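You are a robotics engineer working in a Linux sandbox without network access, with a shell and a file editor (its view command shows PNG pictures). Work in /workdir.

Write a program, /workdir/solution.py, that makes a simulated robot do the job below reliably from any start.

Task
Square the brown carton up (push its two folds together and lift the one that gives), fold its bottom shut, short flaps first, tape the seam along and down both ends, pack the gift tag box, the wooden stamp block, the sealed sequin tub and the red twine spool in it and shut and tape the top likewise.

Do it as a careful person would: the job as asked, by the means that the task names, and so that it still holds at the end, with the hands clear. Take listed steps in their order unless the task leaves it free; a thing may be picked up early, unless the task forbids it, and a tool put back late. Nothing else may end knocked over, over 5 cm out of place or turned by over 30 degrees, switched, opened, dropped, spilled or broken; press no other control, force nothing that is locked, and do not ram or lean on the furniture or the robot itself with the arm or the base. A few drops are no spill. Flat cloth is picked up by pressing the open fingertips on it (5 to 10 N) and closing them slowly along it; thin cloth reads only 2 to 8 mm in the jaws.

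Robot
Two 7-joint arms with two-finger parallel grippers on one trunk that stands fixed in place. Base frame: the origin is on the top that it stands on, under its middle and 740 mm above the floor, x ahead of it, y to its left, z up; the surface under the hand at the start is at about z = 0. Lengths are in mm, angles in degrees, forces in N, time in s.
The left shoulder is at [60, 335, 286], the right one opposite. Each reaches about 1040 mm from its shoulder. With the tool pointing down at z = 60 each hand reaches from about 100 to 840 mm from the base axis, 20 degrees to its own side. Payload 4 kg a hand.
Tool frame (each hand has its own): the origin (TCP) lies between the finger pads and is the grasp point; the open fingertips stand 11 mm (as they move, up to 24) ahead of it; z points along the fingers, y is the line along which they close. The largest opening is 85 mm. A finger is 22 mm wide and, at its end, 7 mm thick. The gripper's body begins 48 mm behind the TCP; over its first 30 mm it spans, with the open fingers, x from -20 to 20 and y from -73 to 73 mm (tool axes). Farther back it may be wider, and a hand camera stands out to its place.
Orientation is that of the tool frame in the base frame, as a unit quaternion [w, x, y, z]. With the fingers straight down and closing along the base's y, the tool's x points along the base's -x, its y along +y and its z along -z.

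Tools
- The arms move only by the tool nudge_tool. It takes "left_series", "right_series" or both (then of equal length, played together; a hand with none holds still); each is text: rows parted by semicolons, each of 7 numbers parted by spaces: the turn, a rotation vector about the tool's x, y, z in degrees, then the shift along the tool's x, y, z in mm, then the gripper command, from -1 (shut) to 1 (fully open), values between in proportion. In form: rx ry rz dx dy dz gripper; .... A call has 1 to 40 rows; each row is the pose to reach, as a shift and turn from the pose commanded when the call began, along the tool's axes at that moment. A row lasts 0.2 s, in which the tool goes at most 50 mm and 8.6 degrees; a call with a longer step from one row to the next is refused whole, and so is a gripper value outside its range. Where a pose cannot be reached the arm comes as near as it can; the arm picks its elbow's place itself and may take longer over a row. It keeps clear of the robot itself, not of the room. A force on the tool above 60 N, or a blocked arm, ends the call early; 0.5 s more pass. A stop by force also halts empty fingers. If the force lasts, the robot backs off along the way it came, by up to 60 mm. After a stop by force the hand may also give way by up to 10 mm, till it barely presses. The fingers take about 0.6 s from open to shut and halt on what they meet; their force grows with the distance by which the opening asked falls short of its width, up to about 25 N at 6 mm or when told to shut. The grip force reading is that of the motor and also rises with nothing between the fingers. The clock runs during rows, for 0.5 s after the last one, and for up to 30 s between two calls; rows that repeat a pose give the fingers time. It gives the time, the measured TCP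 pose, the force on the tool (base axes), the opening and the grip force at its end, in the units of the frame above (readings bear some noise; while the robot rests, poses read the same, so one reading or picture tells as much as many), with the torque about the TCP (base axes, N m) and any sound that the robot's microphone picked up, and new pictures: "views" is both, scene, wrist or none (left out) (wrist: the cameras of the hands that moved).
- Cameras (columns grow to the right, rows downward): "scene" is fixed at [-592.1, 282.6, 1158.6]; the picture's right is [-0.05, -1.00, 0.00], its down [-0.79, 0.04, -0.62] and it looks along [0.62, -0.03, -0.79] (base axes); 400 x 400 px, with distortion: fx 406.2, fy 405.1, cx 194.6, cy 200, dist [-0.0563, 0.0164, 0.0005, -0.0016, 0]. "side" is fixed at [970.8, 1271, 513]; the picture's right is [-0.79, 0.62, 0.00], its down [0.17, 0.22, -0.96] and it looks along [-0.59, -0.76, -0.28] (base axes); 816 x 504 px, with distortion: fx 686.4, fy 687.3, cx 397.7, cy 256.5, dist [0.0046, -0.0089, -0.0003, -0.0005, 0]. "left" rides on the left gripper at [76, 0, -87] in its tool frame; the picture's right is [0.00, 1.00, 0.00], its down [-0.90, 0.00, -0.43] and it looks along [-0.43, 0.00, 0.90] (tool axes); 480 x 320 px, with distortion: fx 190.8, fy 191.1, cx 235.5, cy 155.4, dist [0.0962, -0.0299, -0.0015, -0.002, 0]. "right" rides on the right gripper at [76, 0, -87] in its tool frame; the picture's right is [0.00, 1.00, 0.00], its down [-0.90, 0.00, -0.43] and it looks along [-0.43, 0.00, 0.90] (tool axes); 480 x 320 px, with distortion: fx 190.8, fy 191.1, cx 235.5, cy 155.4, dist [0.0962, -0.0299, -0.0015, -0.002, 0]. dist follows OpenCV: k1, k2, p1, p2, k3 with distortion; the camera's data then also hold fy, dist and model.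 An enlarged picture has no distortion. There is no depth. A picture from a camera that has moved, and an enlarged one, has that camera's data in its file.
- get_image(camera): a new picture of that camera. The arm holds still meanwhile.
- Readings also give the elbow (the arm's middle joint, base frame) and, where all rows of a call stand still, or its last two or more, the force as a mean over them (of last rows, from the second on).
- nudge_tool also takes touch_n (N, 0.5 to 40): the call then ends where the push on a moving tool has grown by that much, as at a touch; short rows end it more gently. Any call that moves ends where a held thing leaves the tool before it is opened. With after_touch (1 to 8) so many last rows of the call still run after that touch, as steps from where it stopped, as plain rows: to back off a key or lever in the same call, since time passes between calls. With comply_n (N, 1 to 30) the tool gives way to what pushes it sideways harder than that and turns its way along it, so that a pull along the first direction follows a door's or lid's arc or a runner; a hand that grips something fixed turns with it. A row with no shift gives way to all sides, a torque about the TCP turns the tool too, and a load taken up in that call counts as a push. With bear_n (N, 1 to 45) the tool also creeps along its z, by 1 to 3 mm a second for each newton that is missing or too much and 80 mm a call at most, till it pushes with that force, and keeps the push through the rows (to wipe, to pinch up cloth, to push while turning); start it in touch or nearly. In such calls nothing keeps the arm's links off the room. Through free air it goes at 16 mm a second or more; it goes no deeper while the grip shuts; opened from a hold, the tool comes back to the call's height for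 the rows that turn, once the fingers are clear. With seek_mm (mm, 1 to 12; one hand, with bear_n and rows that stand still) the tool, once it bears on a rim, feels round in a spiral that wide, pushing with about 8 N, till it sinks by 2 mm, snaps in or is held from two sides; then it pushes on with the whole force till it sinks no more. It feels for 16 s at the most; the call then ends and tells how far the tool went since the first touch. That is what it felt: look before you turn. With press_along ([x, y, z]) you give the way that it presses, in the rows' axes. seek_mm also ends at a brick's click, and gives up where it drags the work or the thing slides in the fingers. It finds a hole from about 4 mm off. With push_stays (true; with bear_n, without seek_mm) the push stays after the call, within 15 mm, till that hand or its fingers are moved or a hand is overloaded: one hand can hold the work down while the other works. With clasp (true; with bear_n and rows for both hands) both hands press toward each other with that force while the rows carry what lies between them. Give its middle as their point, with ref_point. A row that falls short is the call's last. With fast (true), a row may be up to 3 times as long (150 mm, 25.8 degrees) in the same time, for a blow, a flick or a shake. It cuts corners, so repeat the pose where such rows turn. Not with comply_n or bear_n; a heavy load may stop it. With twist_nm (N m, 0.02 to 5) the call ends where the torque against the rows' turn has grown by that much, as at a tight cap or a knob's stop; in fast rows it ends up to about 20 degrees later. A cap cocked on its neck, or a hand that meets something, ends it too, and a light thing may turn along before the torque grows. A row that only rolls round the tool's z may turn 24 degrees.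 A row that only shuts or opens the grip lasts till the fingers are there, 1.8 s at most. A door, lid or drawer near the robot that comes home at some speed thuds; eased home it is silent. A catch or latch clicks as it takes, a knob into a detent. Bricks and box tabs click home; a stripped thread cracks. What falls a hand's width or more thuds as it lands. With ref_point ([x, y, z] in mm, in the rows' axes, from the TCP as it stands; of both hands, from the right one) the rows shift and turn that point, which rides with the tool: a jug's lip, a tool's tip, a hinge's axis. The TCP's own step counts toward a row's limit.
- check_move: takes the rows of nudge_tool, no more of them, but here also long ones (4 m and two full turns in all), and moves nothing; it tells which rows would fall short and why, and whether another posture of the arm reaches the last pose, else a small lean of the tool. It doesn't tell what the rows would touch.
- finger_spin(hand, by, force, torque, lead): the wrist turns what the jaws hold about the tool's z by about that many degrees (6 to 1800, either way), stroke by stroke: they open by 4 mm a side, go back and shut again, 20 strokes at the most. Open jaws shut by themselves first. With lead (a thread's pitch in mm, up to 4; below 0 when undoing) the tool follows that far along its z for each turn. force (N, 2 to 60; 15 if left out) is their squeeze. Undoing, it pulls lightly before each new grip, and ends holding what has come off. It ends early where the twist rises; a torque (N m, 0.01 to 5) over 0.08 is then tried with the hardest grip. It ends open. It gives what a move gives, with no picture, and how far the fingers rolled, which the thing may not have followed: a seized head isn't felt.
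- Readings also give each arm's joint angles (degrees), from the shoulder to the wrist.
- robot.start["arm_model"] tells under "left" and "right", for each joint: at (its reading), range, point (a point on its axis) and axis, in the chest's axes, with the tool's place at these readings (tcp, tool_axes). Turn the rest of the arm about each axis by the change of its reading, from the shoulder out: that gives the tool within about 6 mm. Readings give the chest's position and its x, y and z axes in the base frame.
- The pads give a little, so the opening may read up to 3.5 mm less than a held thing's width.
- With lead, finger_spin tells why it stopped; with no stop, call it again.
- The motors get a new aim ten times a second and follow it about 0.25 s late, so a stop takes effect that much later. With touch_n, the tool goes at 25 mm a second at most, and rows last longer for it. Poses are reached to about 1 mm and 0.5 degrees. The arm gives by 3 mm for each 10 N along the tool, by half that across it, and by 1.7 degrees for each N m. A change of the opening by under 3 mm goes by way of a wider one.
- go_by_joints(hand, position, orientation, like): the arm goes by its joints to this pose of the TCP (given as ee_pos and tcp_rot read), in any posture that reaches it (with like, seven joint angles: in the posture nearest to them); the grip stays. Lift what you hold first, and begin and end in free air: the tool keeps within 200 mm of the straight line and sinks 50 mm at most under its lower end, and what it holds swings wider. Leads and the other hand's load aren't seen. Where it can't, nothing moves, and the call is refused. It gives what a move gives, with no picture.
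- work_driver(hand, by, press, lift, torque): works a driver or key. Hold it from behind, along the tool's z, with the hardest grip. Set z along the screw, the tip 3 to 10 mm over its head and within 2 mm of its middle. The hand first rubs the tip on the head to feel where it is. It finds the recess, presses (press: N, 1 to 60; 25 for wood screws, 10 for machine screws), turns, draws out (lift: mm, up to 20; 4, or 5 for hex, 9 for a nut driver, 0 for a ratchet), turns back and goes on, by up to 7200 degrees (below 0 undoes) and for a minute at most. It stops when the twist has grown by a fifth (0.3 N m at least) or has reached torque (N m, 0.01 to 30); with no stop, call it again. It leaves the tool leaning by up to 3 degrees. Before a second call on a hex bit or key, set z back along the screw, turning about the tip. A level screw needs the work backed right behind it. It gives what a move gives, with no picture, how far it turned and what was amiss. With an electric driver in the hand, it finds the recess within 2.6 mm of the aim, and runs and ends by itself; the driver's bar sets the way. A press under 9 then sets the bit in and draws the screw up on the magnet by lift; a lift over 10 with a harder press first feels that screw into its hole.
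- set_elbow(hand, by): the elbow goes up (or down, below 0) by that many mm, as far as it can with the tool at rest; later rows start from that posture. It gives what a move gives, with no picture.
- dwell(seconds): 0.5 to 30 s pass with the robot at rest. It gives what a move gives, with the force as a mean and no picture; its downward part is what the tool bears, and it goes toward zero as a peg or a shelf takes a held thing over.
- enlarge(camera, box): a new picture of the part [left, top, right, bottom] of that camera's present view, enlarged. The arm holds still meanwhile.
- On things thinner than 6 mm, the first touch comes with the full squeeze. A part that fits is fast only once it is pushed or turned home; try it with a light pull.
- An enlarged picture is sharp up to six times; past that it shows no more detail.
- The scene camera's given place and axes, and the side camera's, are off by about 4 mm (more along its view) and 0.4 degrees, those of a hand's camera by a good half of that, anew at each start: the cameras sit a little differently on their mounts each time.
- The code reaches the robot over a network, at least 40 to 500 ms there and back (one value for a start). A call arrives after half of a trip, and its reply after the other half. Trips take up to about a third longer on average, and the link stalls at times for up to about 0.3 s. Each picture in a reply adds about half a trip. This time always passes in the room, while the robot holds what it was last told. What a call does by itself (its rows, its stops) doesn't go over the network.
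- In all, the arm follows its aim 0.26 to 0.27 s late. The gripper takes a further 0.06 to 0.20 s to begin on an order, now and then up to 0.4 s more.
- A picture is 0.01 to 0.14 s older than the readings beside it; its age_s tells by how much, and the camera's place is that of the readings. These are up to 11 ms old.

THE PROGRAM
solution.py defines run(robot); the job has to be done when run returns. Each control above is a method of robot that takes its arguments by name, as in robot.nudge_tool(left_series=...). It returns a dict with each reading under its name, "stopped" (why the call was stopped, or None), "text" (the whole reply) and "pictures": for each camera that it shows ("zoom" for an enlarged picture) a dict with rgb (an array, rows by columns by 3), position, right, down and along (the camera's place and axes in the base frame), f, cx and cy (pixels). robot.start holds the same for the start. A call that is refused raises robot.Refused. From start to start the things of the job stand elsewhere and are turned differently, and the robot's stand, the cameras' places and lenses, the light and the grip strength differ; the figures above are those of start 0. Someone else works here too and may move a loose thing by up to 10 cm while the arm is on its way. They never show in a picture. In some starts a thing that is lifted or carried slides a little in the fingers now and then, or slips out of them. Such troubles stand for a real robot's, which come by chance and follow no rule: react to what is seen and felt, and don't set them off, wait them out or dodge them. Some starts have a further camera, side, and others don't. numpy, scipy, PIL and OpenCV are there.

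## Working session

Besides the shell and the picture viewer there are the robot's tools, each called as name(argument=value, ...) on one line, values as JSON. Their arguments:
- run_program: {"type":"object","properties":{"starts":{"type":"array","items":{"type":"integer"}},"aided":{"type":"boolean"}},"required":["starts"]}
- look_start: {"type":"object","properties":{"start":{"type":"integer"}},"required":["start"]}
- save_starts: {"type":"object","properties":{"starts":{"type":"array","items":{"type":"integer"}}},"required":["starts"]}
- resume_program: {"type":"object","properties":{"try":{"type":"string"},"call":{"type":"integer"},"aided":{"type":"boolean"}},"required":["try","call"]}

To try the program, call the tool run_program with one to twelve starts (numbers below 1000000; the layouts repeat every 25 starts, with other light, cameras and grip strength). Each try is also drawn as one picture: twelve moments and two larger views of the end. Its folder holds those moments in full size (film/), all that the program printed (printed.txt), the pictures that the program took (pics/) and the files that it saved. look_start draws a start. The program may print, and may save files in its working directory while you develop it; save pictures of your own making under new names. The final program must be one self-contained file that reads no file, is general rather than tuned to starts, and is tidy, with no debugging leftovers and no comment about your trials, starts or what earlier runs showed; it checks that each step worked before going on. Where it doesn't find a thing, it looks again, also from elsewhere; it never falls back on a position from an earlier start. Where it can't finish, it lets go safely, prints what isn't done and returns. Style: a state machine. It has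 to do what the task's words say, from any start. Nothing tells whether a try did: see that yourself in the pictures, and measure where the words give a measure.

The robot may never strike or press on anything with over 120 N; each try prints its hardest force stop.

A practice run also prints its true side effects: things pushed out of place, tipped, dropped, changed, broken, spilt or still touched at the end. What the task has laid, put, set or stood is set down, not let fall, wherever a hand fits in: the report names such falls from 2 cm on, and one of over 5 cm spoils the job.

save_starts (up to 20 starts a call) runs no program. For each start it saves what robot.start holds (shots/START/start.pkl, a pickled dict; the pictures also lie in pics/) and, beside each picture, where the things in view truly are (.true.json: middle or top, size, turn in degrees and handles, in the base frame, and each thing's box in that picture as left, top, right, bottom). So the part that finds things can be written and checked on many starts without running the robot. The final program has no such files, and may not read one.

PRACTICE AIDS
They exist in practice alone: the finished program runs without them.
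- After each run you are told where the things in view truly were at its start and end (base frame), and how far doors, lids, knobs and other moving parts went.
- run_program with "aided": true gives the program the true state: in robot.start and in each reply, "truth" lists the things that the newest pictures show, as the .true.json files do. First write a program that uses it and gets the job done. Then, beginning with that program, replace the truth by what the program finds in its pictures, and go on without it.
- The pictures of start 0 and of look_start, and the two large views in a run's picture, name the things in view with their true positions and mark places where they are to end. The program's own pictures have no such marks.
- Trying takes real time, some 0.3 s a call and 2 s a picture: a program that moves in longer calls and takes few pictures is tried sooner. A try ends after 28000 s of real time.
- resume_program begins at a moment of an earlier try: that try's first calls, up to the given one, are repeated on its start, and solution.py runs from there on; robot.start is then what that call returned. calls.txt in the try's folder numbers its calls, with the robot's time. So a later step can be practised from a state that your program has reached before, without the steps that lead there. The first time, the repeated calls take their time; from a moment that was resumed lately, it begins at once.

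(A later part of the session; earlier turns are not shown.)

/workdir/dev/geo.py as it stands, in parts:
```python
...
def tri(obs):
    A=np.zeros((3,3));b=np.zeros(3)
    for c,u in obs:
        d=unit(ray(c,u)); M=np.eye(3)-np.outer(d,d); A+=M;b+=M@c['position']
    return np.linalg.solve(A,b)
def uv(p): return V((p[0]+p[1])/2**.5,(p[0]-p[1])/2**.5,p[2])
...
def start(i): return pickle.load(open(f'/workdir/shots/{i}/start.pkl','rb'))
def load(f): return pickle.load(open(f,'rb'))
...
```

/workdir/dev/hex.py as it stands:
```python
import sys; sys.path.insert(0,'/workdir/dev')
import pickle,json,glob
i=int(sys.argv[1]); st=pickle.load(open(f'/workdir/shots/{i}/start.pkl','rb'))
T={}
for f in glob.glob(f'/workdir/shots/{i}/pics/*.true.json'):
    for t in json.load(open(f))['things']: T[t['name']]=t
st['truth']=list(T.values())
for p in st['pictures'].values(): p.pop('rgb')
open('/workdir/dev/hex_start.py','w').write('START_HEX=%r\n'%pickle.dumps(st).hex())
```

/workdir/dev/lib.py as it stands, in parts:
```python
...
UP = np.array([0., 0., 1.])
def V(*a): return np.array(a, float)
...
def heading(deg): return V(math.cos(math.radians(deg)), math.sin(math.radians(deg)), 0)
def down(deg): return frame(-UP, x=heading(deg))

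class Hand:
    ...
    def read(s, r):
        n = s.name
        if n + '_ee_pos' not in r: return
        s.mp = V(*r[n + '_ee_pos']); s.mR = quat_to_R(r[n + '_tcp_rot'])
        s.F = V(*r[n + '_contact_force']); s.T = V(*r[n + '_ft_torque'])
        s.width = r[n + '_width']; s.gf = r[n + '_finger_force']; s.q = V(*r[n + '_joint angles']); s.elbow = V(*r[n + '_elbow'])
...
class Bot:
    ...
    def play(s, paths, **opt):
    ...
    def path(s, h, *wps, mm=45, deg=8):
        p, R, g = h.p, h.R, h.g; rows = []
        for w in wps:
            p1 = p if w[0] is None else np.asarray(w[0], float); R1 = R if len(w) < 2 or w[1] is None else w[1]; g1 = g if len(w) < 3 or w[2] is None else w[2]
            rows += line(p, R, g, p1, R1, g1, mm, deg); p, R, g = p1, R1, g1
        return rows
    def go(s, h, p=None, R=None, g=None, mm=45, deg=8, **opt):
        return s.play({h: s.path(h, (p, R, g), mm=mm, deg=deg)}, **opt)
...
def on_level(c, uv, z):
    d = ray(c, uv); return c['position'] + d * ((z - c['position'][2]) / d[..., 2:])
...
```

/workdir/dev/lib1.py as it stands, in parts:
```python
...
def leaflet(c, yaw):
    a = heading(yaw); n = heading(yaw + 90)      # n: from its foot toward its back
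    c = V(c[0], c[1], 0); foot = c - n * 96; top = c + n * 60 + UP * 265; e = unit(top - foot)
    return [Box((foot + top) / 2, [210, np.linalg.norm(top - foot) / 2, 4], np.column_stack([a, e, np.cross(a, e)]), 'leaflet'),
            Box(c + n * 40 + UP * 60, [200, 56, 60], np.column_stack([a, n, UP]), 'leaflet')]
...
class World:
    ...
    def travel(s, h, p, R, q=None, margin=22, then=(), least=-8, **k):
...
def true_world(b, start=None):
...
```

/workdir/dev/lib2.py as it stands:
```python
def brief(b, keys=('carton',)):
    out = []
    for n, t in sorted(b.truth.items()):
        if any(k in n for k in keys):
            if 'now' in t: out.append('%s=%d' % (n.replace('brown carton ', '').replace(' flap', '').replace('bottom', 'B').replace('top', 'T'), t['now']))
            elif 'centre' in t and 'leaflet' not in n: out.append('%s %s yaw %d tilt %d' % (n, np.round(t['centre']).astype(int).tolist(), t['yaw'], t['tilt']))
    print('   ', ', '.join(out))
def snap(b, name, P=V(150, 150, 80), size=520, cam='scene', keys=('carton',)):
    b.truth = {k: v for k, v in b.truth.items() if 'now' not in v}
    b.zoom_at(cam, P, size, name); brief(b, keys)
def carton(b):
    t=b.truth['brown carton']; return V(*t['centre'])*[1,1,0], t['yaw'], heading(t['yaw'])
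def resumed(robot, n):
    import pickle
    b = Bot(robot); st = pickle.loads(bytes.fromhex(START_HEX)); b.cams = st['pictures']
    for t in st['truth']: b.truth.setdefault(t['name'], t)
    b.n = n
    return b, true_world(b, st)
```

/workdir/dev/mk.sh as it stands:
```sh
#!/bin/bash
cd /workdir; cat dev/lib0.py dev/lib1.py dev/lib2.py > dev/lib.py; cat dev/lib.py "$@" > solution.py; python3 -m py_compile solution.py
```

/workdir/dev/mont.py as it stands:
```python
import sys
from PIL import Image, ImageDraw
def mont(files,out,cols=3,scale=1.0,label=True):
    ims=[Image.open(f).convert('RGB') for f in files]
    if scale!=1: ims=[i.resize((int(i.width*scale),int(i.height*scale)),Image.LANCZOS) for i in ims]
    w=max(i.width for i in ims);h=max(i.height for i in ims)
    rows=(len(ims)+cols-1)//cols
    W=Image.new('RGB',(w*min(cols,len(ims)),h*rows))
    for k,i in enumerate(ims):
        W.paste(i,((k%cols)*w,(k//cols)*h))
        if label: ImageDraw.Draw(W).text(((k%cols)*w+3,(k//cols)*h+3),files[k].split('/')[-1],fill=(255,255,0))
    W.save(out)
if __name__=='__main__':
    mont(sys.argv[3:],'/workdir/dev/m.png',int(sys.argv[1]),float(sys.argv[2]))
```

View /workdir/dev/m.png

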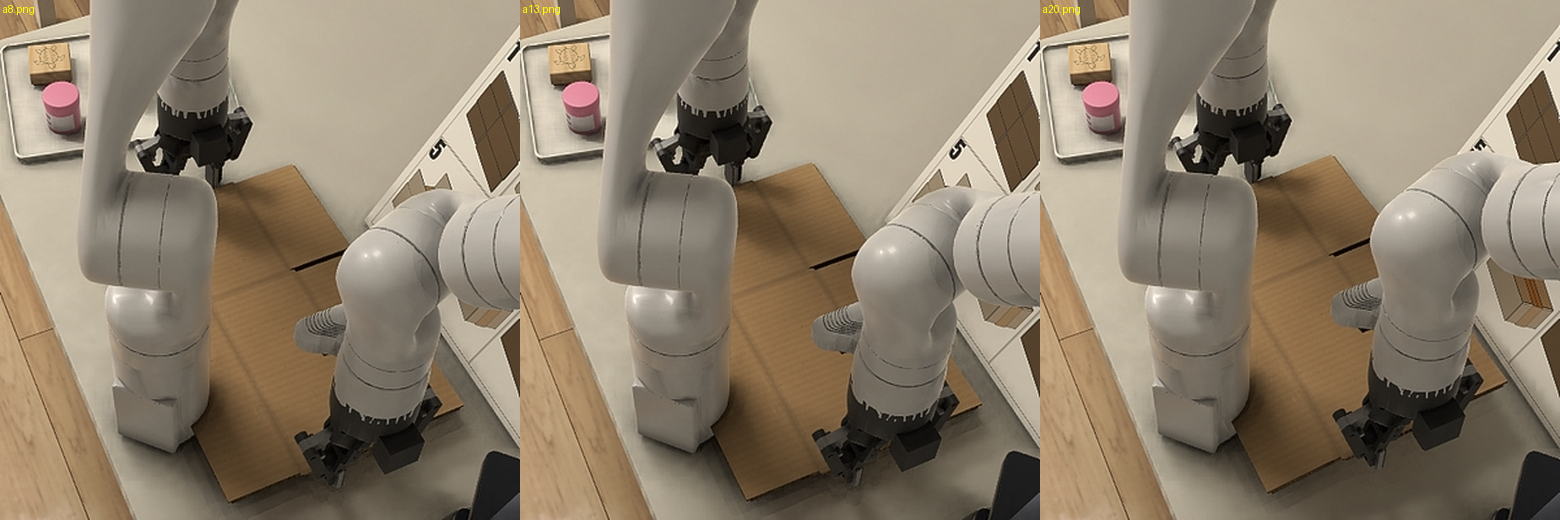

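View /workdir/start0/pics/000_side.png

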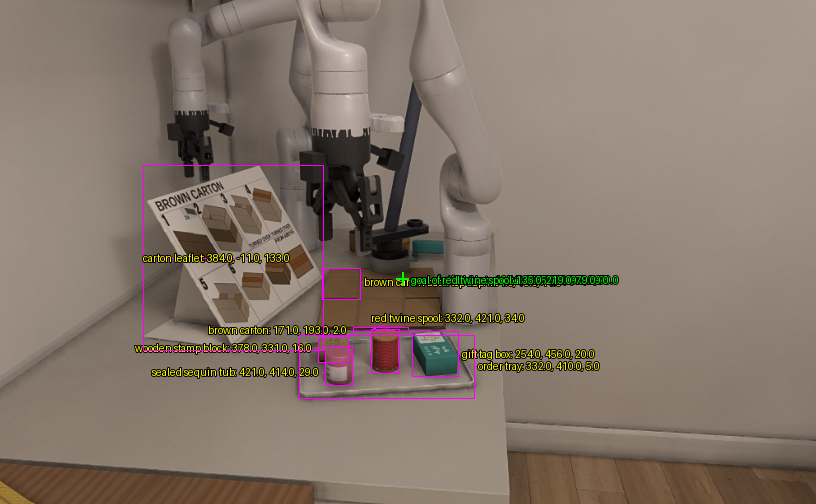

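```bash
cd /workdir && cat dev/geo.py dev/tab.py dev/mock.py && cat > dev/t.py <<'E'
import pickle,json,numpy as np,glob
r2=2**.5
for i in range(25):
    T={}
    for f in glob.glob(f'shots/{i}/pics/*.true.json'):
        d=json.load(open(f)); 
        for t in (d if isinstance(d,list) else d.get('things',[])): T[t['name']]=t
    def s(n):
        t=T.get(n)
        if not t: return ' '*20
        c=t['centre']; return '(%4d,%4d) %4d  '%((c[0]+c[1])/r2,(c[0]-c[1])/r2,t['yaw'])
    print(i,'C',s('brown carton'),'L',s('carton leaflet'),'T',s('order tray'),'G',s('teal tape gun'))
E
python3 dev/t.py
```

```text
exec(open('/workdir/dev/lib.py').read())
import pickle, glob, os
def tri(obs):
    A=np.zeros((3,3));b=np.zeros(3)
    for c,u in obs:
        d=unit(ray(c,u)); M=np.eye(3)-np.outer(d,d); A+=M;b+=M@c['position']
    return np.linalg.solve(A,b)
def uv(p): return V((p[0]+p[1])/2**.5,(p[0]-p[1])/2**.5,p[2])
def xy(u,v,z=0): return V((u+v)/2**.5,(u-v)/2**.5,z)
def start(i): return pickle.load(open(f'/workdir/shots/{i}/start.pkl','rb'))
def load(f): return pickle.load(open(f,'rb'))
def topview(c,x0,x1,y0,y1,z=0,res=2.):
    xs=np.arange(x1,x0,-res); ys=np.arange(y1,y0,-res)
    X,Y=np.meshgrid(xs,ys,indexing='ij'); P=np.stack([X,Y,np.full_like(X,z)],-1)
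    U=project(c,P).astype(np.float32)
    d=P-c['position']; zz=d@c['along']; bad=(zz<1)|(np.hypot(d@c['right'],d@c['down'])>1.6*zz)
    U[bad]=-10
    return cv2.remap(c['rgb'],U[...,0],U[...,1],cv2.INTER_LINEAR)
import json,glob,pickle,os
for i in sorted(int(os.path.basename(d)) for d in glob.glob('shots/*')):
    T={}
    for f in glob.glob(f'shots/{i}/pics/*.true.json'):
        for t in json.load(open(f))['things']: T[t['name']]=t
    s=pickle.load(open(f'shots/{i}/start.pkl','rb'))
    print('==',i,'L',s['left_ee_pos'],'R',s['right_ee_pos'],list(s['pictures']), s['arm_model']['left']['point'][0])
    for n,t in sorted(T.items()):
        if n in('brown carton','carton leaflet','order tray') or 'tape' in n or 'inside' in n:
            print('   ',n,t.get('centre',t.get('top')),t.get('size'),t.get('yaw'), t.get('handles',''))
import sys, json, glob, pickle, time
sys.path.insert(0,'/workdir')
import numpy as np
class Mock:
    """kinematic stand-in for offline planning checks"""
    class Refused(Exception): pass
    def __init__(s, i, S):
        s.S=S; s.start=pickle.load(open(f'/workdir/shots/{i}/start.pkl','rb'))
        T={}
        for f in glob.glob(f'/workdir/shots/{i}/pics/*.true.json'):
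            for t in json.load(open(f))['things']: T[t['name']]=t
        s.start['truth']=list(T.values()); s.ch={n:S.Chain(s.start,n) for n in('left','right')}
        s.q={n:np.array(s.start[n+'_joint angles'],float) for n in s.ch}; s.w={n:85. for n in s.ch}; s.t=0
    def reply(s,**k):
        r=dict(t=s.t,stopped=None,text='',pictures={},**k)
        for n in s.ch:
            p,R,P,A=s.ch[n].fk(s.q[n])
            r.update({n+'_ee_pos':p[0].tolist(),n+'_tcp_rot':s.S.R_to_quat(R[0]),n+'_contact_force':[0,0,0],n+'_ft_torque':[0,0,0],n+'_width':s.w[n],n+'_finger_force':0,n+'_joint angles':s.q[n].tolist(),n+'_elbow':P[0,3].tolist()})
        return r
    def nudge_tool(s,**k):
        for n in s.ch:
            if n+'_series' in k:
                p0,R0=[x[0] for x in s.ch[n].fk(s.q[n])[:2]]
                rows=k[n+'_series'].split(';')
                for row in rows:
                    v=np.array(row.split(),float)
                    q,ok=s.ch[n].ik(p0+R0@v[3:6],R0@s.S.Rot.from_rotvec(np.radians(v[:3])).as_matrix(),s.q[n]); s.q[n]=q[0]; s.w[n]=(v[6]+1)*42.5
        s.t+=.2*len(rows)+.7
        return s.reply()
    def go_by_joints(s,hand,position,orientation,like=None):
        s.q[hand]=s.ch[hand].ik(np.array(position),s.S.quat_to_R(orientation),np.array(like))[0][0]; s.t+=2
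        return s.reply()
    def dwell(s,seconds): return s.reply()
    def get_image(s,camera):
        r=s.reply(); r['pictures']={camera:s.start['pictures'][camera]}; return r
    def enlarge(s,camera,box):
        r=s.reply(); r['pictures']={'zoom':s.start['pictures'][camera]}; return r
if __name__=='__main__':
    import os, solution as S
    os.chdir('/tmp'); t=time.time(); S.run(Mock(int(sys.argv[1]),S)); print('cpu',time.time()-t)
0 C ( 257, -15) -127   L ( 263, 279) -144   T ( 524, -55)   60   G                     
1 C ( 251, -28) -152   L ( 184, 258) -124   T ( 620,  10)  -96   G                     
2 C ( 248, -20) -144   L ( 214, 289) -116   T ( 639, -12) -164   G                     
3 C ( 219, -60) -135   L ( 219, 239) -135   T ( 526, -30)  104   G                     
4 C ( 214, -48) -123   L ( 172, 219) -124   T ( 548, -24) -141   G                     
5 C ( 193, -69) -140   L ( 199, 214) -128   T ( 608, -70)  -74   G                     
6 C (  24, 208) -100   L ( 176, 475)  -97   T ( 374,  29) -143   G                     
7 C ( 170, -60) -135   L ( 170, 239) -135   T ( 574,-119)  117   G                     
8 C ( 214, -57) -133   L ( 252, 201) -137   T ( 617,-108)  127   G                     
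9 C ( 219, -60) -135   L ( 219, 239) -135   T ( 597, -60) -119   G                     
10 C ( 216, -77) -137   L ( 190, 205) -135   T ( 711, -70) -147   G                     
11 C ( 243, -20) -120   L ( 183, 261) -134   T ( 605,  96) -151   G                     
12 C ( 219, -60) -135   L ( 219, 239) -135   T ( 589, -58)   -5   G                     
13 C ( 219, -60) -135   L ( 219, 239) -135   T ( 626,-101)   45   G                     
14 C ( 246, -26) -120   L ( 255, 263) -126   T ( 656, -53) -149   G                     
15 C ( 219, -60) -135   L ( 219, 239) -135   T ( 557,  74)   41   G                     
16 C ( 178, -35) -147   L ( 180, 234) -122   T ( 589, -41)  -68   G                     
17 C ( 219, -60) -135   L ( 219, 239) -135   T ( 644, -62)  -25   G                     
18 C ( 192, -26) -160   L ( 195, 273) -137   T ( 668,-108)  149   G                     
19 C ( 219, -60) -135   L ( 219, 239) -135   T ( 509, -61)  176   G                     
20 C ( 219, -60) -135   L ( 219, 239) -135   T ( 618, -36)  -27   G                     
21 C ( 219, -60) -135   L ( 219, 239) -135   T ( 620, -96)  -25   G                     
22 C ( 174, -77) -135   L ( 204, 232) -117   T ( 584,-101) -127   G                     
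23 C (  -7, 220)  -84   L ( 140, 436)  -78   T ( 391,  31)  174   G                     
24 C ( 179, -52) -121   L ( 190, 260) -133   T ( 631, -24)   83   G                     
```

```bash
cd /workdir && python3 dev/mont.py 2 1.4 shots/10/pics/000_side.png shots/3/pics/000_side.png shots/10/pics/000_right.png shots/10/pics/000_scene.png; cat shots/10/pics/000_scene.true.json | python3 -c "
import json,sys
for t in json.load(sys.stdin)['things']: print(t)"
```

```text
{'name': 'brown carton', 'centre': [98.0, 208.0, 2.0], 'size': [220.0, 101.0, 4.0], 'yaw': -137.0, 'tilt': 0, 'foot_top_z': [0.0, 4.0]}
{'name': 'gift tag box', 'centre': [502.0, 478.0, 20.0], 'size': [110.0, 54.0, 32.0], 'yaw': -144.0, 'tilt': 0, 'foot_top_z': [4.0, 36.0], 'box': [187, 133, 203, 149]}
{'name': 'brown carton inside', 'top': [67.0, 241.0, 79.0], 'size': [208.0, 138.0], 'yaw': -137.0}
{'name': 'wooden stamp block', 'centre': [446.0, 645.0, 16.0], 'size': [52.0, 52.0, 24.0], 'yaw': -151.0, 'tilt': 0, 'foot_top_z': [4.0, 28.0], 'box': [133, 125, 149, 141]}
{'name': 'sealed sequin tub', 'centre': [372.0, 590.0, 29.0], 'size': [44.0, 44.0, 50.0], 'yaw': -147.0, 'tilt': 0, 'foot_top_z': [4.0, 54.0], 'box': [138, 139, 152, 158]}
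{'name': 'red twine spool', 'centre': [447.0, 544.0, 34.0], 'size': [45.0, 45.0, 60.0], 'yaw': 33.0, 'tilt': 0, 'foot_top_z': [4.0, 64.0]}
{'name': 'order tray', 'centre': [453.0, 553.0, 5.0], 'size': [200.0, 280.0, 10.0], 'yaw': -147.0, 'tilt': 0, 'foot_top_z': [0.0, 10.0], 'box': [123, 121, 211, 168]}
{'name': 'carton leaflet', 'centre': [280.0, -10.0, 133.0], 'size': [420.0, 193.0, 265.0], 'yaw': -135.0, 'tilt': 0, 'foot_top_z': [0.0, 265.0], 'box': [255, 112, 405, 307]}
```

View /workdir/dev/m.png

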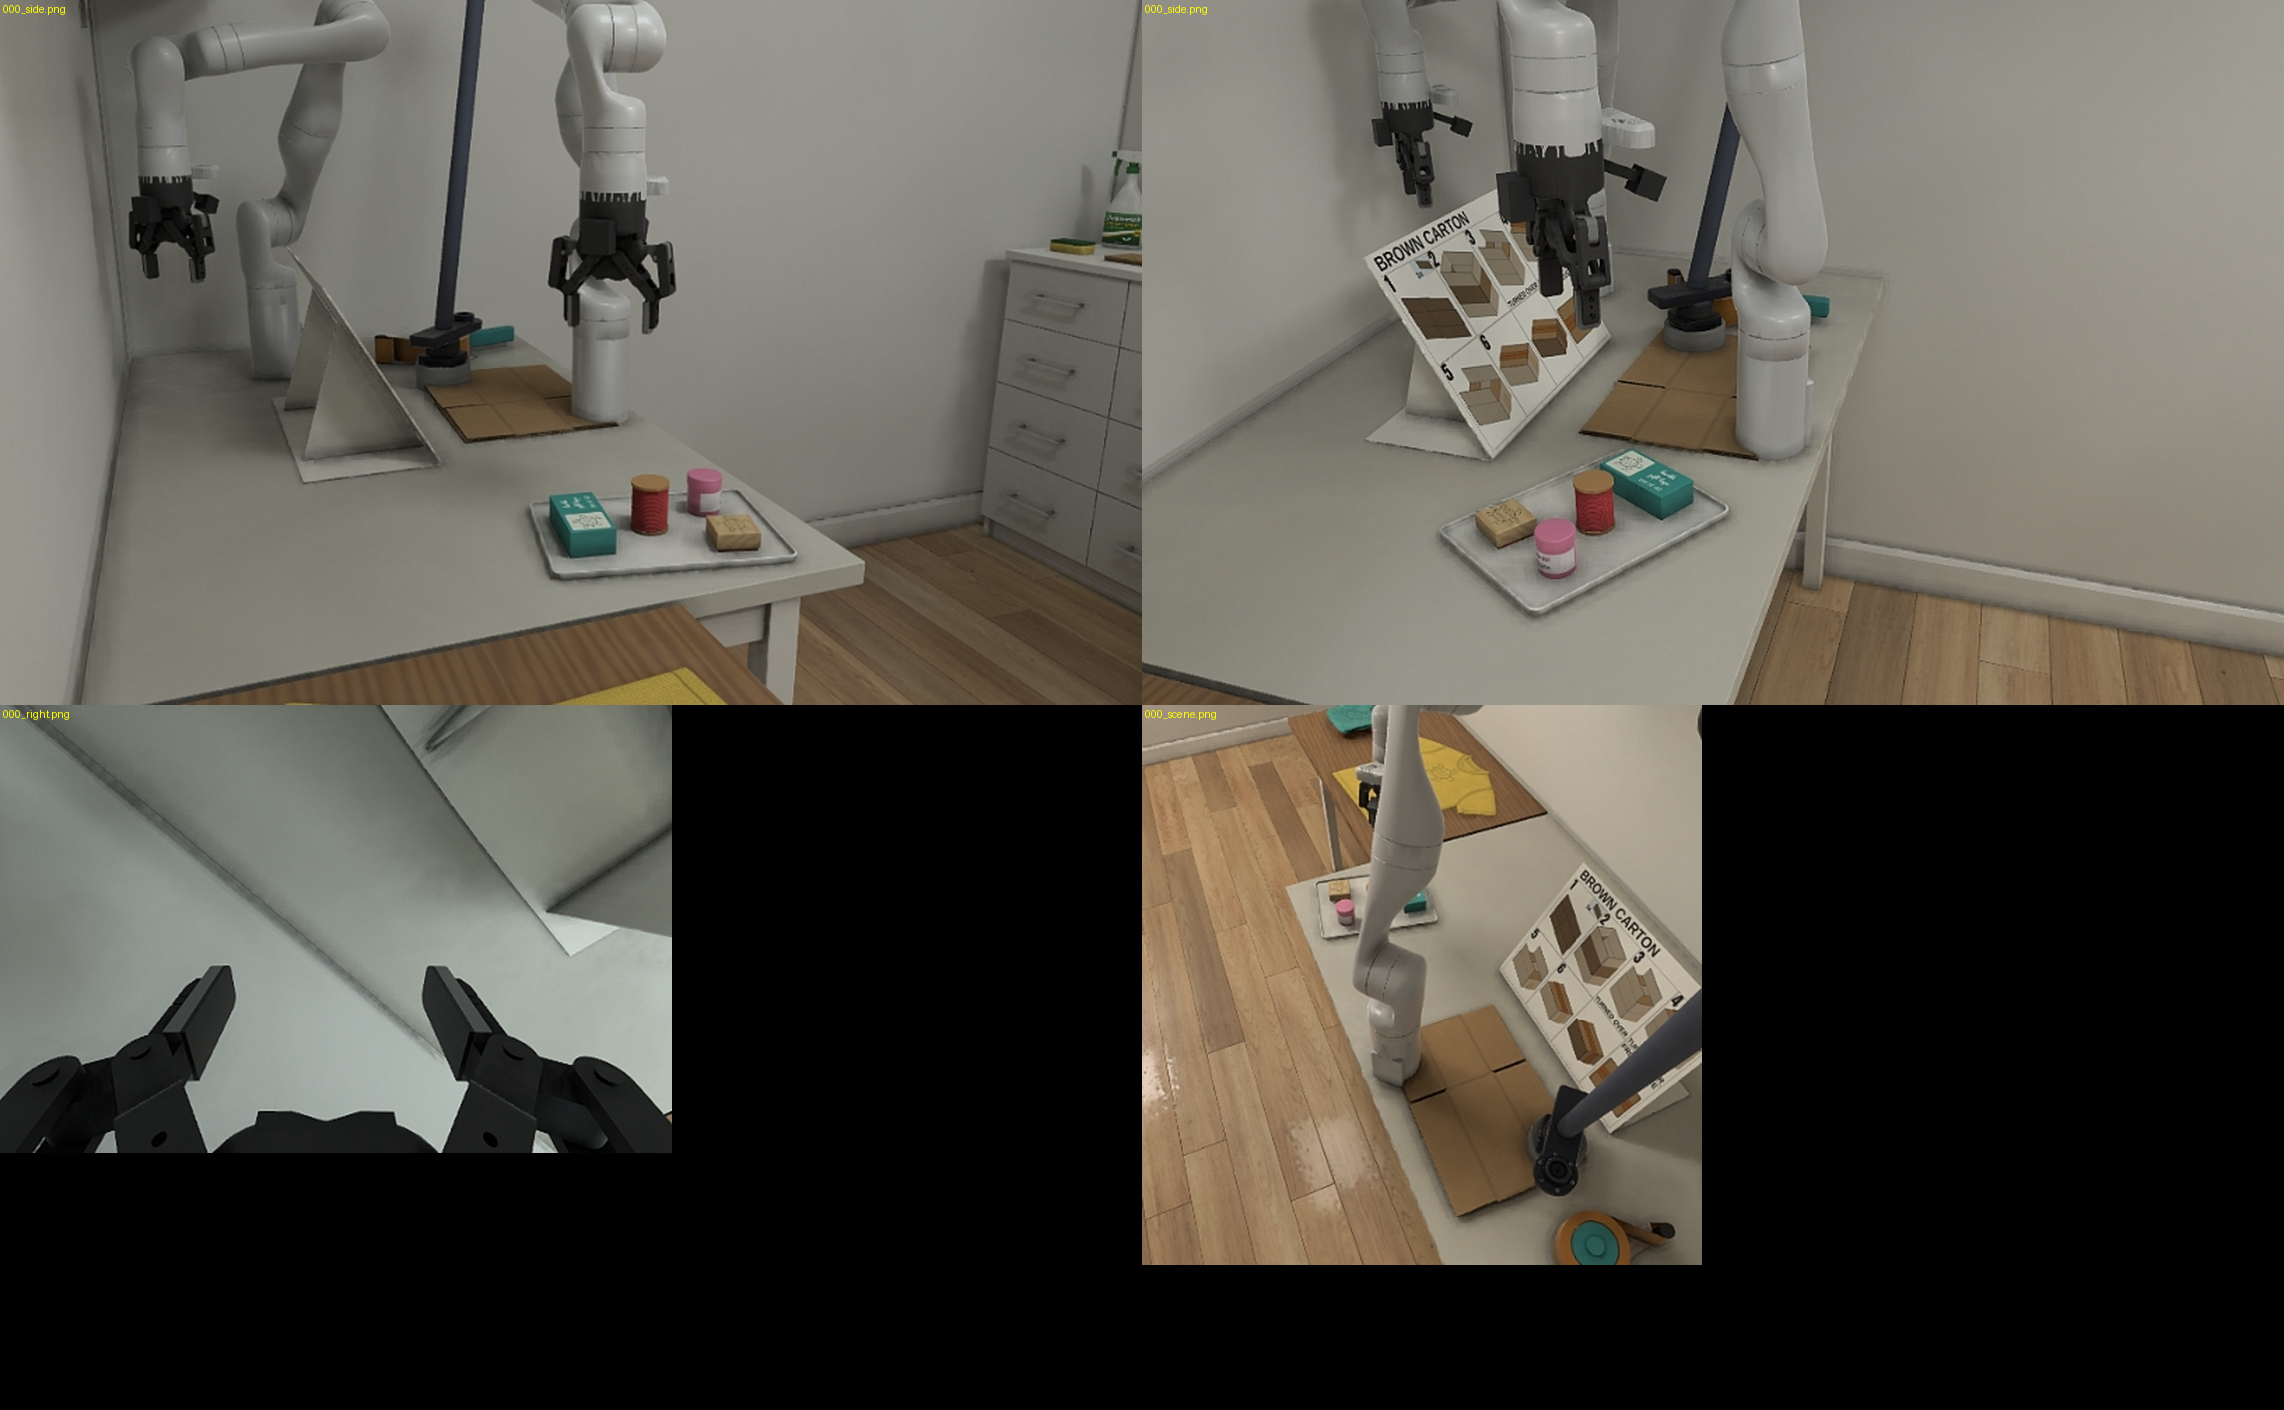

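```bash
cd /workdir && cat > dev/t.py <<'E'
exec(open('dev/geo.py').read())
s=start(10); P=s['pictures']; sd,sc=P['side'],P['scene']
f=lambda x,y,ox=0,oy=0: V((x-ox)/1.4,(y-oy)/1.4)
print('top',uv(tri([(sd,f(290,250)),(sc,f(1583,863,1142,705))])))
print('foot',uv(tri([(sd,f(443,465)),(sc,f(1500,970,1142,705))])), uv(on_level(sd,f(443,465),0)), 'rear',uv(on_level(sd,f(304,483),0)),uv(on_level(sd,f(273,399),0)))
print('support',uv(on_level(sd,f(307,459),2)),uv(on_level(sd,f(284,411),2)),uv(on_level(sd,f(424,448),2)))
E
python3 dev/t.py
```

```text
top [380.5 273.9 291.4]
foot [393.5 111.8  -3.1] [399.3 115.3   0. ] rear [397.6 307.3   0. ] [-18.4 310.1   0. ]
support [310.7 292.6   2. ] [ 65.6 299.9   2. ] [325.9 125.1   2. ]
```

```bash
cd /workdir && cat > dev/layouts.py <<'E'
exec(open('/workdir/dev/geo.py').read())
def things(i):
    T={}
    for f in glob.glob(f'/workdir/shots/{i}/pics/*.true.json'):
        for t in json.load(open(f))['things']: T[t['name']]=t
    return T
def rect(c,yaw,x0,x1,y0,y1):
    a,b=heading(yaw)[:2],heading(yaw+90)[:2]; c=np.array(c[:2])
    return np.array([c+a*x+b*y for x,y in((x0,y0),(x1,y0),(x1,y1),(x0,y1))])
def outline(P,step=8):
    return np.concatenate([np.linspace(a,b,int(np.linalg.norm(b-a)/step)+1) for a,b in zip(P,np.roll(P,-1,0))])
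def circle(c,r): return np.array(c[:2])+r*np.array([heading(a)[:2] for a in range(0,360,10)])
def obstacles(i):
    T=things(i); O={'mast':circle((0,0),48),'bracket':rect((0,0),0,-105,75,-25,25),'lb':circle((60,335),48),'rb':circle((60,-335),48)}
    t=T['carton leaflet']; O['leaf']=rect(t['centre'],t['yaw'],-210,210,-96,96)
    t=T['order tray']; O['tray']=rect(t['centre'],t['yaw'],-100,100,-140,140)
    return T,O
E
cat > dev/t.py <<'E'
exec(open('/workdir/dev/layouts.py').read())
ims=[]
for i in range(25):
    T,O=obstacles(i); pts=np.concatenate([outline(p) for p in O.values()])
    best=(-1e9,)
    famb=T['order tray']['centre'][1]<300
    for yaw in (range(-200,-90,5) if not famb else range(-180,0,10)):
        a,b=heading(yaw)[:2],heading(yaw+90)[:2]
        C=np.stack(np.meshgrid(np.arange(60,400,5),np.arange(60,330,5) if not famb else np.arange(-200,200,5)),-1).reshape(-1,2)
        X=(pts@a)[None]-(C@a)[:,None]; Y=(pts@b)[None]-(C@b)[:,None]
        d=np.minimum(np.maximum(abs(X-75)-185,abs(Y)-126),np.maximum(abs(X-75)-205,abs(Y)-50)).min(1)
        k=d.argmax()
        if d[k]>best[0]: best=(d[k],C[k],yaw)
    im=np.full((300,340,3),255,np.uint8)
    px=lambda P: np.round(np.c_[230-(P[:,1]+100)/3.6+10, 220-P[:,0]/3.6]).astype(np.int32)
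    for n,p in O.items(): cv2.polylines(im,[px(p)],True,(0,0,0))
    t=T['brown carton']; cv2.polylines(im,[px(rect(t['centre'],t['yaw'],-110,260,-125,125))],True,(200,120,0))
    cv2.polylines(im,[px(rect(best[1],best[2],-110,260,-125,125))],True,(0,160,0))
    for n in('gift tag box','wooden stamp block','sealed sequin tub','red twine spool'):
        if n in T: t=T[n]; s=t['size']; cv2.polylines(im,[px(rect(t['centre'],t['yaw'],-s[0]/2,s[0]/2,-s[1]/2,s[1]/2))],True,(200,0,0))
    cv2.putText(im,'%d: %.0f y%d'%(i,best[0],best[2]),(5,15),0,.5,(0,0,200)); ims.append(im)
Image.fromarray(np.vstack([np.hstack(ims[r*5:r*5+5]) for r in range(5)])).save('dev/m.png')
E
python3 dev/t.py
```

```text
(no output)
```

View /workdir/dev/m.png

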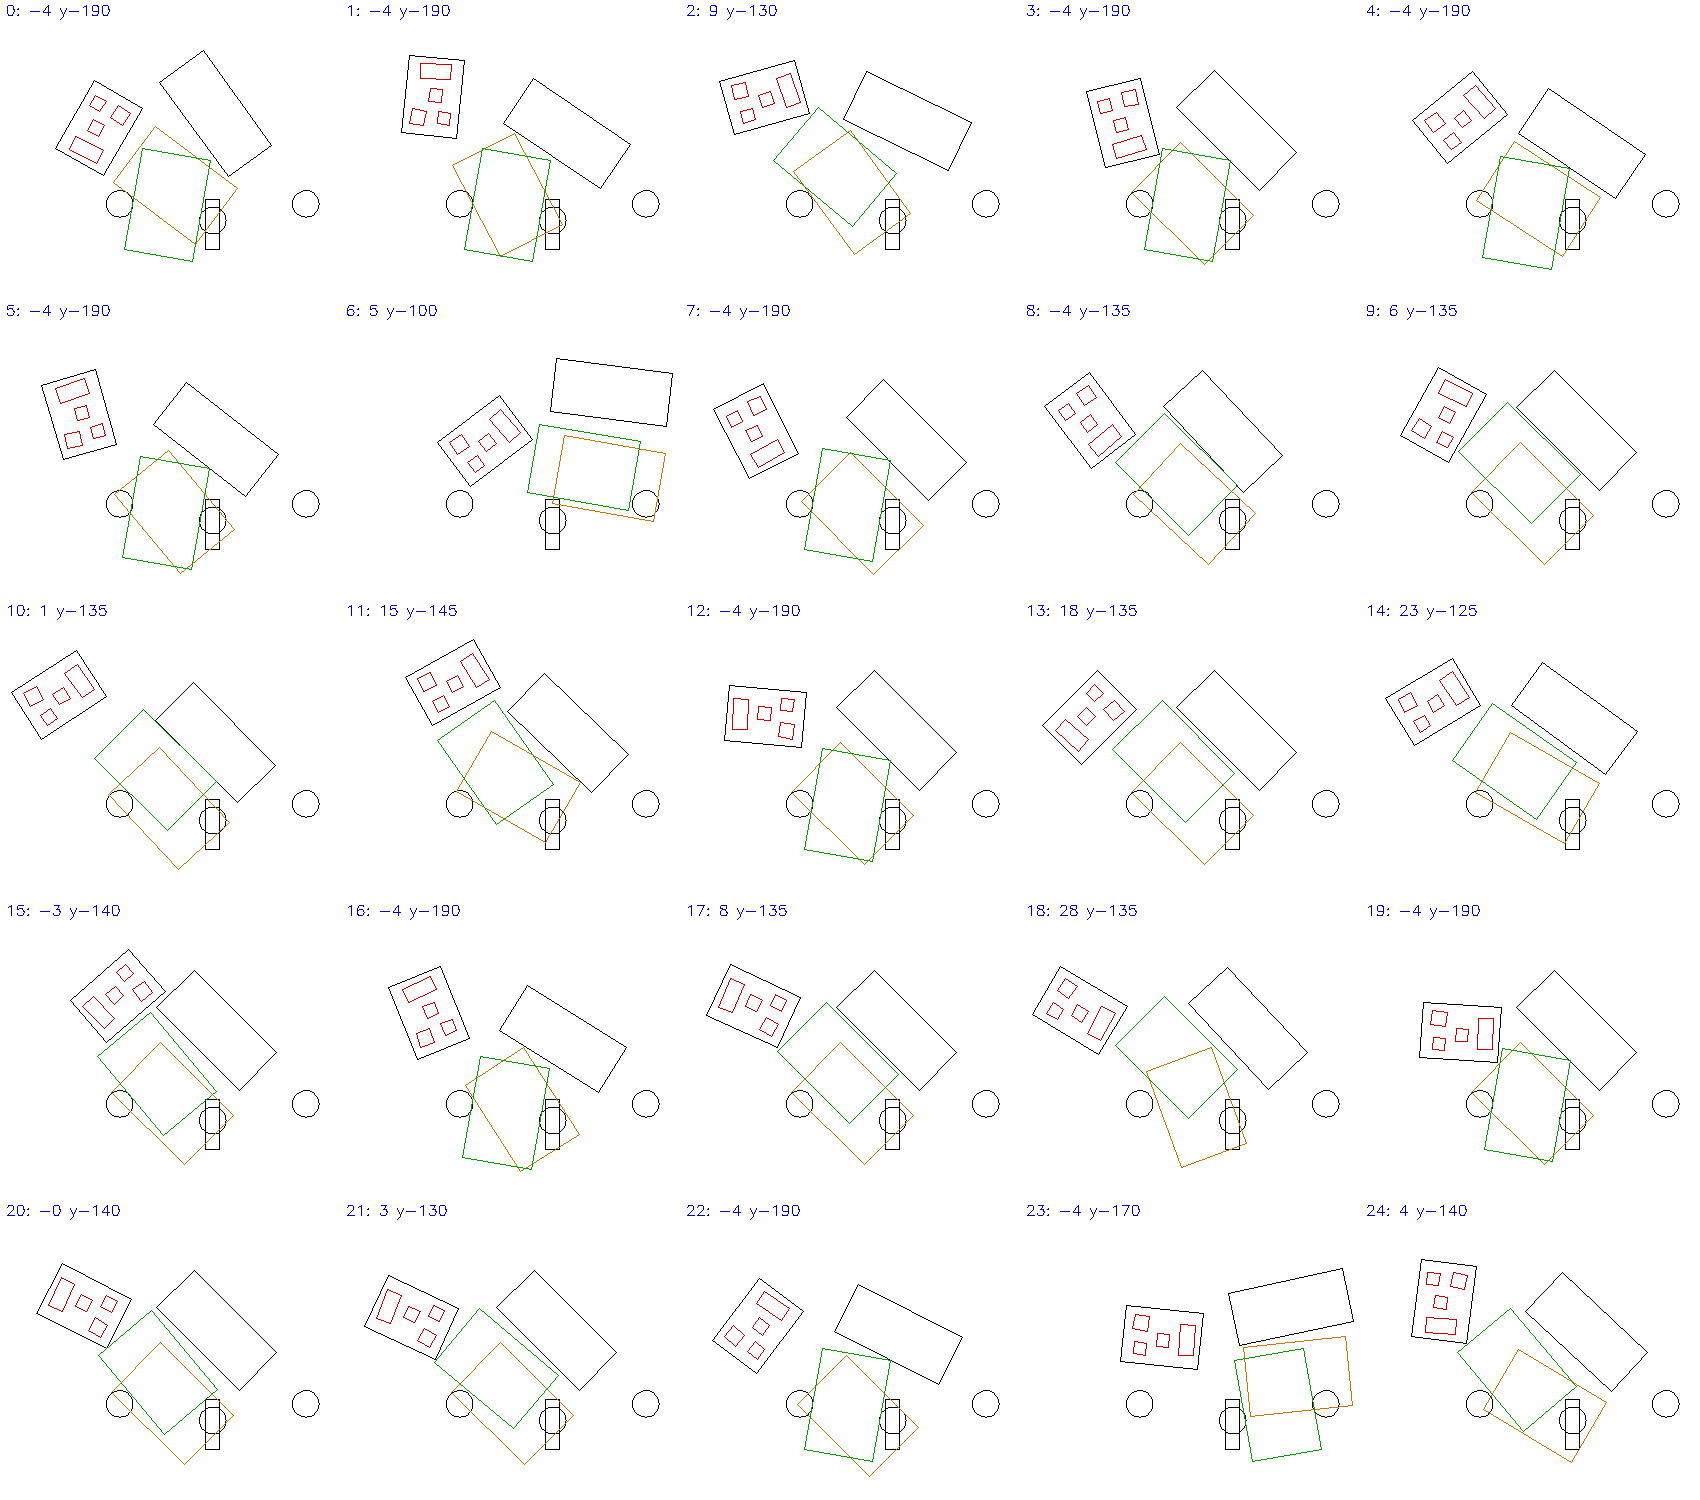

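```bash
cd /workdir && sed -i 's/top = c + n \* 60 + UP \* 265/top = c + n * 92 + UP * 265/' dev/lib1.py && python3 dev/hex.py 13 && cat >> dev/lib2.py <<'E'
def xy(u,v,z=0): return V((u+v)/2**.5,(u-v)/2**.5,z)
def uv(p): return V((p[0]+p[1])/2**.5,(p[0]-p[1])/2**.5,p[2])
E
cat > dev/e2.py <<'E'
def run(robot):
    b = Bot(robot); w=true_world(b); L,R_=b.L,b.R
    c,yaw,ex=carton(b)
    P=c+ex*60+heading(yaw+90)*30; R=down(yaw+180)
    D=xy(365,0)-c
    w.travel(R_,P+UP*150,R,then=[(P+UP*20,R),(P+D+UP*20,R),(P+D+UP*80,R),(c+D+ex*285+UP*80,R),(c+D+ex*285+UP*25,R)])
    b.go(R_, P+UP*35)
    b.go(R_, P+UP*10, touch_n=8)
    b.play({R_:[(R_.p,R_.R,1)]*4},bear_n=10); z=R_.p[2]
    b.play({R_:b.path(R_,(P+D+UP*z,R),mm=15,deg=4)},bear_n=10)
    snap(b,'a1')
    b.go(R_, R_.p+UP*60)
    c,yaw,ex=carton(b); print(uv(c))
    b.go(R_, c+ex*280+UP*80, down(yaw+180),0)
    b.go(R_, c+ex*280+UP*24)
    Rl=down(yaw+180); b.go(L,g=0)
    w.travel(L,c-ex*128+UP*150,Rl,then=[(c-ex*128+UP*20,Rl)])
    b.go(L,c-ex*128+UP*24)
    b.go(R_, R_.p-ex*30, touch_n=4)
    snap(b,'a2')
    P=V(200,280,80)
    for n in (12,20,28,36):
        b.play({R_:[(R_.p,R_.R,0)]*3},bear_n=n,press_along=(R_.R.T@-ex).tolist()); print('   L',L.mp,L.F)
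        snap(b,'p%d'%n,P)
E
dev/mk.sh dev/e2.py
```

```text
(no output)
```

run_program(starts=[13], aided=true)

```text
start 13: the program crashed; ended at 0 s after 0 calls; force stops 0; side effects: none; picture: runs/020_start13/film.png
truly, at the start (base frame, mm): brown carton middle [113.0, 198.0, 2.0], turned -135.0 degrees; gift tag box middle [307.0, 579.0, 20.0], turned 48.0 degrees; brown carton inside top [82.0, 230.0, 79.0], turned -135.0 degrees; wooden stamp block middle [396.0, 427.0, 16.0], turned 41.0 degrees; sealed sequin tub middle [458.0, 497.0, 29.0], turned 45.0 degrees; red twine spool middle [375.0, 526.0, 34.0], turned -135.0 degrees; carton leaflet middle [325.0, -14.0, 133.0], turned -135.0 degrees; order tray middle [371.0, 515.0, 5.0], turned 45.0 degrees
truly, at the end (base frame, mm): brown carton middle [113.0, 198.0, 2.0], turned -135.0 degrees; gift tag box middle [307.0, 579.0, 20.0], turned 48.0 degrees; brown carton inside top [82.0, 230.0, 79.0], turned -135.0 degrees; wooden stamp block middle [396.0, 427.0, 16.0], turned 41.0 degrees; sealed sequin tub middle [458.0, 497.0, 29.0], turned 45.0 degrees; red twine spool middle [375.0, 526.0, 34.0], turned -135.0 degrees; carton leaflet middle [325.0, -14.0, 133.0], turned -135.0 degrees; order tray middle [371.0, 515.0, 5.0], turned 45.0 degrees
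posture right [ -69.  -36. -137.   95.  -28.   59.  -13.] score -22 -22 bracket ball 25 joint room 28
Traceback (most recent call last):
  File "solution.py", line 330, in run
    w.travel(R_,P+UP*150,R,then=[(P+UP*20,R),(P+D+UP*20,R),(P+D+UP*80,R),(c+D+ex*285+UP*80,R),(c+D+ex*285+UP*25,R)])
    ~~~~~~~~^^^^^^^^^^^^^^^^^^^^^^^^^^^^^^^^^^^^^^^^^^^^^^^^^^^^^^^^^^^^^^^^^^^^^^^^^^^^^^^^^^^^^^^^^^^^^^^^^^^^^^^^
  File "solution.py", line 287, in travel
    if not path: raise RuntimeError('no way %s' % tried)
                 ^^^^^^^^^^^^^^^^^^^^^^^^^^^^^^^^^^^^^^^
RuntimeError: no way []
```

```bash
cd /workdir && sed -i 's/D=xy(365,0)-c/D=xy(388,-5)-c/; s/(c+D+ex\*285+UP\*25,R)\])/(c+D+ex*280+UP*25,R)],width=43)/' dev/e2.py && dev/mk.sh dev/e2.py && python3 dev/mock.py 13 2>&1 | grep -v '^   ' | head -12
```

```text
posture right [ -75.  -34. -147.   96.  -22.   57.  -19.] score 0 0 bracket ball 25 joint room 20
#4 t8 travelled right [ 92.1 133.7 150. ] [ -75.  -34. -147.   96.  -22.   57.  -19.] margin 22 score 0
#5 t9 r [ 92.1 133.7  35. ] err 0.7/0.0 F [0. 0. 0.] w 85.0 q [ -79  -45 -153  102  -30   41  -12]  
#6 t10 r [ 92.3 132.9  10.1] err 1.6/0.1 F [0. 0. 0.] w 85.0 q [ -80  -47 -154  102  -31   38  -11]  
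#7 t12 r [ 92.3 132.9  10.1] err 1.6/0.1 F [0. 0. 0.] w 85.0 q [ -80  -47 -154  102  -31   38  -11]  
#8 t15 r [249.7 213.9  10.1] err 0.3/0.0 F [0. 0. 0.] w 85.0 q [ -98  -57 -154   77  -28   52   -4]  
#10 t16 r [249.7 213.9  70.1] err 0.0/0.0 F [0. 0. 0.] w 85.0 q [ -97  -52 -152   75  -26   59   -6]  
[219.9 -60.1   0. ]
#11 t18 r [-85.  -0.  80.] err 0.0/0.0 F [0. 0. 0.] w 42.5 q [ -47  -31 -148  120  -27   36  -38]  
#12 t20 r [-85.  -0.  24.] err 0.0/0.0 F [0. 0. 0.] w 42.5 q [ -52  -38 -156  122  -35   26  -31]  
#13 t20 l [385.  495.1 334.2] err 0.2/0.1 F [0. 0. 0.] w 42.5 q [   0    8   31   94   -4   79 -148]  
posture left [ 25.  -7.   9. 148.   2.  39. -63.] score -67 32 own ball 18 joint room -17
```

run_program(starts=[13], aided=true)

```text
start 13: the program ran to its end; ended at 45 s after 27 calls; force stops 0; side effects: order box is still touched; order box right is still touched; order box back is still touched; order box left is still touched; order tray is still touched; picture: runs/021_start13/film.png
truly, at the start (base frame, mm): brown carton middle [113.0, 198.0, 2.0], turned -135.0 degrees; gift tag box middle [307.0, 579.0, 20.0], turned 48.0 degrees; brown carton inside top [82.0, 230.0, 79.0], turned -135.0 degrees; wooden stamp block middle [396.0, 427.0, 16.0], turned 41.0 degrees; sealed sequin tub middle [458.0, 497.0, 29.0], turned 45.0 degrees; red twine spool middle [375.0, 526.0, 34.0], turned -135.0 degrees; carton leaflet middle [325.0, -14.0, 133.0], turned -135.0 degrees; order tray middle [371.0, 515.0, 5.0], turned 45.0 degrees
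truly, at the end (base frame, mm): brown carton middle [281.0, 300.0, 3.0], turned -133.0 degrees; gift tag box middle [311.0, 585.0, 20.0], turned 51.0 degrees; brown carton inside top [247.0, 330.0, 80.0], turned -133.0 degrees; wooden stamp block middle [406.0, 436.0, 16.0], turned 43.0 degrees; sealed sequin tub middle [465.0, 508.0, 29.0], turned 47.0 degrees; red twine spool middle [381.0, 535.0, 34.0], turned -132.0 degrees; brown carton left wall middle [305.0, 326.0, 10.0], turned to 2.0 degrees (shut 90.0, open 0.0); brown carton left top flap middle [366.0, 267.0, 10.0], turned to 0.0 degrees (shut 90.0, open 0.0); brown carton back wall middle [178.0, 191.0, 10.0], turned to 178.0 degrees (shut 90.0, open 0.0); brown carton left bottom flap middle [243.0, 384.0, 10.0], turned to 0.0 degrees (shut 90.0, open 0.0); brown carton right bottom flap middle [92.0, 224.0, 3.0], turned to 0.0 degrees (shut 90.0, open 0.0); order tray middle [378.0, 524.0, 5.0], turned 48.0 degrees; brown carton back top flap middle [242.0, 130.0, 10.0], turned to 0.4 degrees (shut 90.0, open 0.0); brown carton front top flap middle [345.0, 239.0, 3.0], turned to 0.1 degrees (shut 90.0, open 0.0); brown carton back bottom flap middle [113.0, 252.0, 10.0], turned to 0.0 degrees (shut 90.0, open 0.0); brown carton front bottom flap middle [216.0, 361.0, 3.0], turned to 0.0 degrees (shut 90.0, open 0.0)
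truly, parts that move: brown carton left top flap turns from 90 (shut) to 0 (open) degrees: 0 at the start, 0 to 0 on the way, 0 at the end; brown carton front top flap turns from 90 (shut) to 0 (open) degrees: 0 at the start, 0 to 0.1 on the way, 0.1 at the end; brown carton back top flap turns from 90 (shut) to 0 (open) degrees: 0 at the start, 0 to 0.5 on the way, 0.4 at the end; brown carton left wall turns from 90 (shut) to 0 (open) degrees: 2 at the start, 2 to 2 on the way, 2 at the end; brown carton back wall turns from 90 (shut) to 0 (open) degrees: 178 at the start, 178 to 178 on the way, 178 at the end; brown carton left bottom flap turns from 90 (shut) to 0 (open) degrees: 0 at the start, 0 to 0 on the way, 0 at the end; brown carton front bottom flap turns from 90 (shut) to 0 (open) degrees: 0 at the start, 0 to 0 on the way, 0 at the end; brown carton back bottom flap turns from 90 (shut) to 0 (open) degrees: 0 at the start, 0 to 0 on the way, 0 at the end
2  -35   41   -8]  
#8 t18 r [247.3 215.1  23. ] err 2.5/0.3 F [-3.2 -2.8 10.8] w 85.6 q [ -94  -57 -146   77  -34   56    0]  
    brown carton [263, 282, 2] yaw -133 tilt 0, back B=0, back T=0, back wall=178, front B=0, front T=0, left B=0, left T=0, left wall=2, right B=0
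#10 t20 r [249.9 214.3  76.7] err 6.9/0.6 F [-0.3 -0.6 -0.1] w 85.1 q [ -94  -53 -145   75  -31   62   -2]  
[385.4 -13.4   0. ]
#11 t22 r [71.4 77.1 80.9] err 1.1/0.5 F [-0.3  0.3  0.7] w 43.4 q [ -69  -36 -142  112  -32   43   -7]  
#12 t23 r [72.4 76.7 24. ] err 0.6/0.2 F [-0.6 -0.2 -0.2] w 43.4 q [ -73  -42 -148  113  -38   35   -2]  
#13 t24 l [384.8 495.1 334. ] err 0.0/0.0 F [ 1.2 -0.4  0.1] w 42.2 q [   0    8   31   94   -4   79 -148]  
posture left [-14.  12.  -5. 127.   2.  41. -40.] score -8 -8 tray ball 30 joint room 10
#16 t33 travelled left [350.  375.2 149.7] [ -0.  12.  10. 128.  -3.  41. -34.] margin 22 score -8
#17 t35 l [349.8 376.2  23.6] err 0.9/0.1 F [-0.7 -0.2 -0.9] w 42.1 q [ -6  32   4 135 -10  12 -28]  
#18 t37 r [85.1 90.  24.2] err 11.8/0.2 F [-0.3 -0.4 -0.1] w 43.4 q [ -75  -44 -148  111  -38   37   -1] stopped in row 1 (right hand): touch 
    brown carton [268, 289, 2] yaw -133 tilt 0, back B=0, back T=0, back wall=178, front B=0, front T=0, left B=0, left T=0, left wall=2, right B=0
#20 t39 r [87.2 92.7 24. ] err 3.4/0.7 F [-6.  -6.5  1. ] w 43.4 q [ -75  -44 -148  110  -38   38   -1]  
   L [353.5 379.4  25.2] [3.8 4.8 0.5]
    brown carton [271, 292, 2] yaw -133 tilt 0, back B=0, back T=0, back wall=178, front B=0, front T=0, left B=0, left T=0, left wall=2, right B=0
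#22 t41 r [90.3 96.  23.5] err 4.6/0.5 F [ -9.2 -12.7   2.6] w 43.4 q [ -76  -45 -147  108  -38   39   -1]  
   L [357.  381.8  25.9] [ 7.2 10.   1.4]
    brown carton [274, 295, 3] yaw -133 tilt 0, back B=0, back T=0, back wall=178, front B=0, front T=0, left B=0, left T=0, left wall=2, right B=0
#24 t43 r [93.2 99.3 23.3] err 4.4/0.7 F [-13.1 -16.8   3.7] w 43.4 q [ -76  -45 -147  107  -38   41   -1]  
   L [360.2 384.2  26.9] [10.3 15.1  2.4]
    brown carton [277, 298, 3] yaw -133 tilt 1, back B=0, back T=0, back wall=178, front B=0, front T=0, left B=0, left T=0, left wall=2, right B=0
#26 t44 r [ 96.3 102.4  22.6] err 4.4/0.9 F [-18.2 -21.6   5.3] w 43.4 q [ -77  -46 -147  106  -37   42   -1]  
   L [363.2 386.6  27.9] [13.9 19.7  3.1]
    brown carton [280, 300, 3] yaw -133 tilt 1, back B=0, back T=0, back wall=178, front B=0, front T=0, left B=0, left T=0, left wall=2, right B=0
```

```bash
cd /workdir && sed -i "s/out.append('%s=%d' %/out.append('%s=%g' %/" dev/lib2.py && cat > dev/e3.py <<'E'
def run(robot):
    b,w=resumed(robot,26); L,R_=b.L,b.R; L.g=R_.g=0
    ex=heading(-133); P=V(200,230,80)
    for k,n in enumerate((30,30,30,30,30)):
        b.play({R_:b.path(R_,(R_.p+UP*15,),mm=4)},bear_n=n,press_along=(R_.R.T@-ex).tolist()); print('   L',L.mp,L.F)
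        snap(b,'p%d'%k,P)
E
dev/mk.sh dev/hex_start.py dev/e3.py
```

```text
(no output)
```

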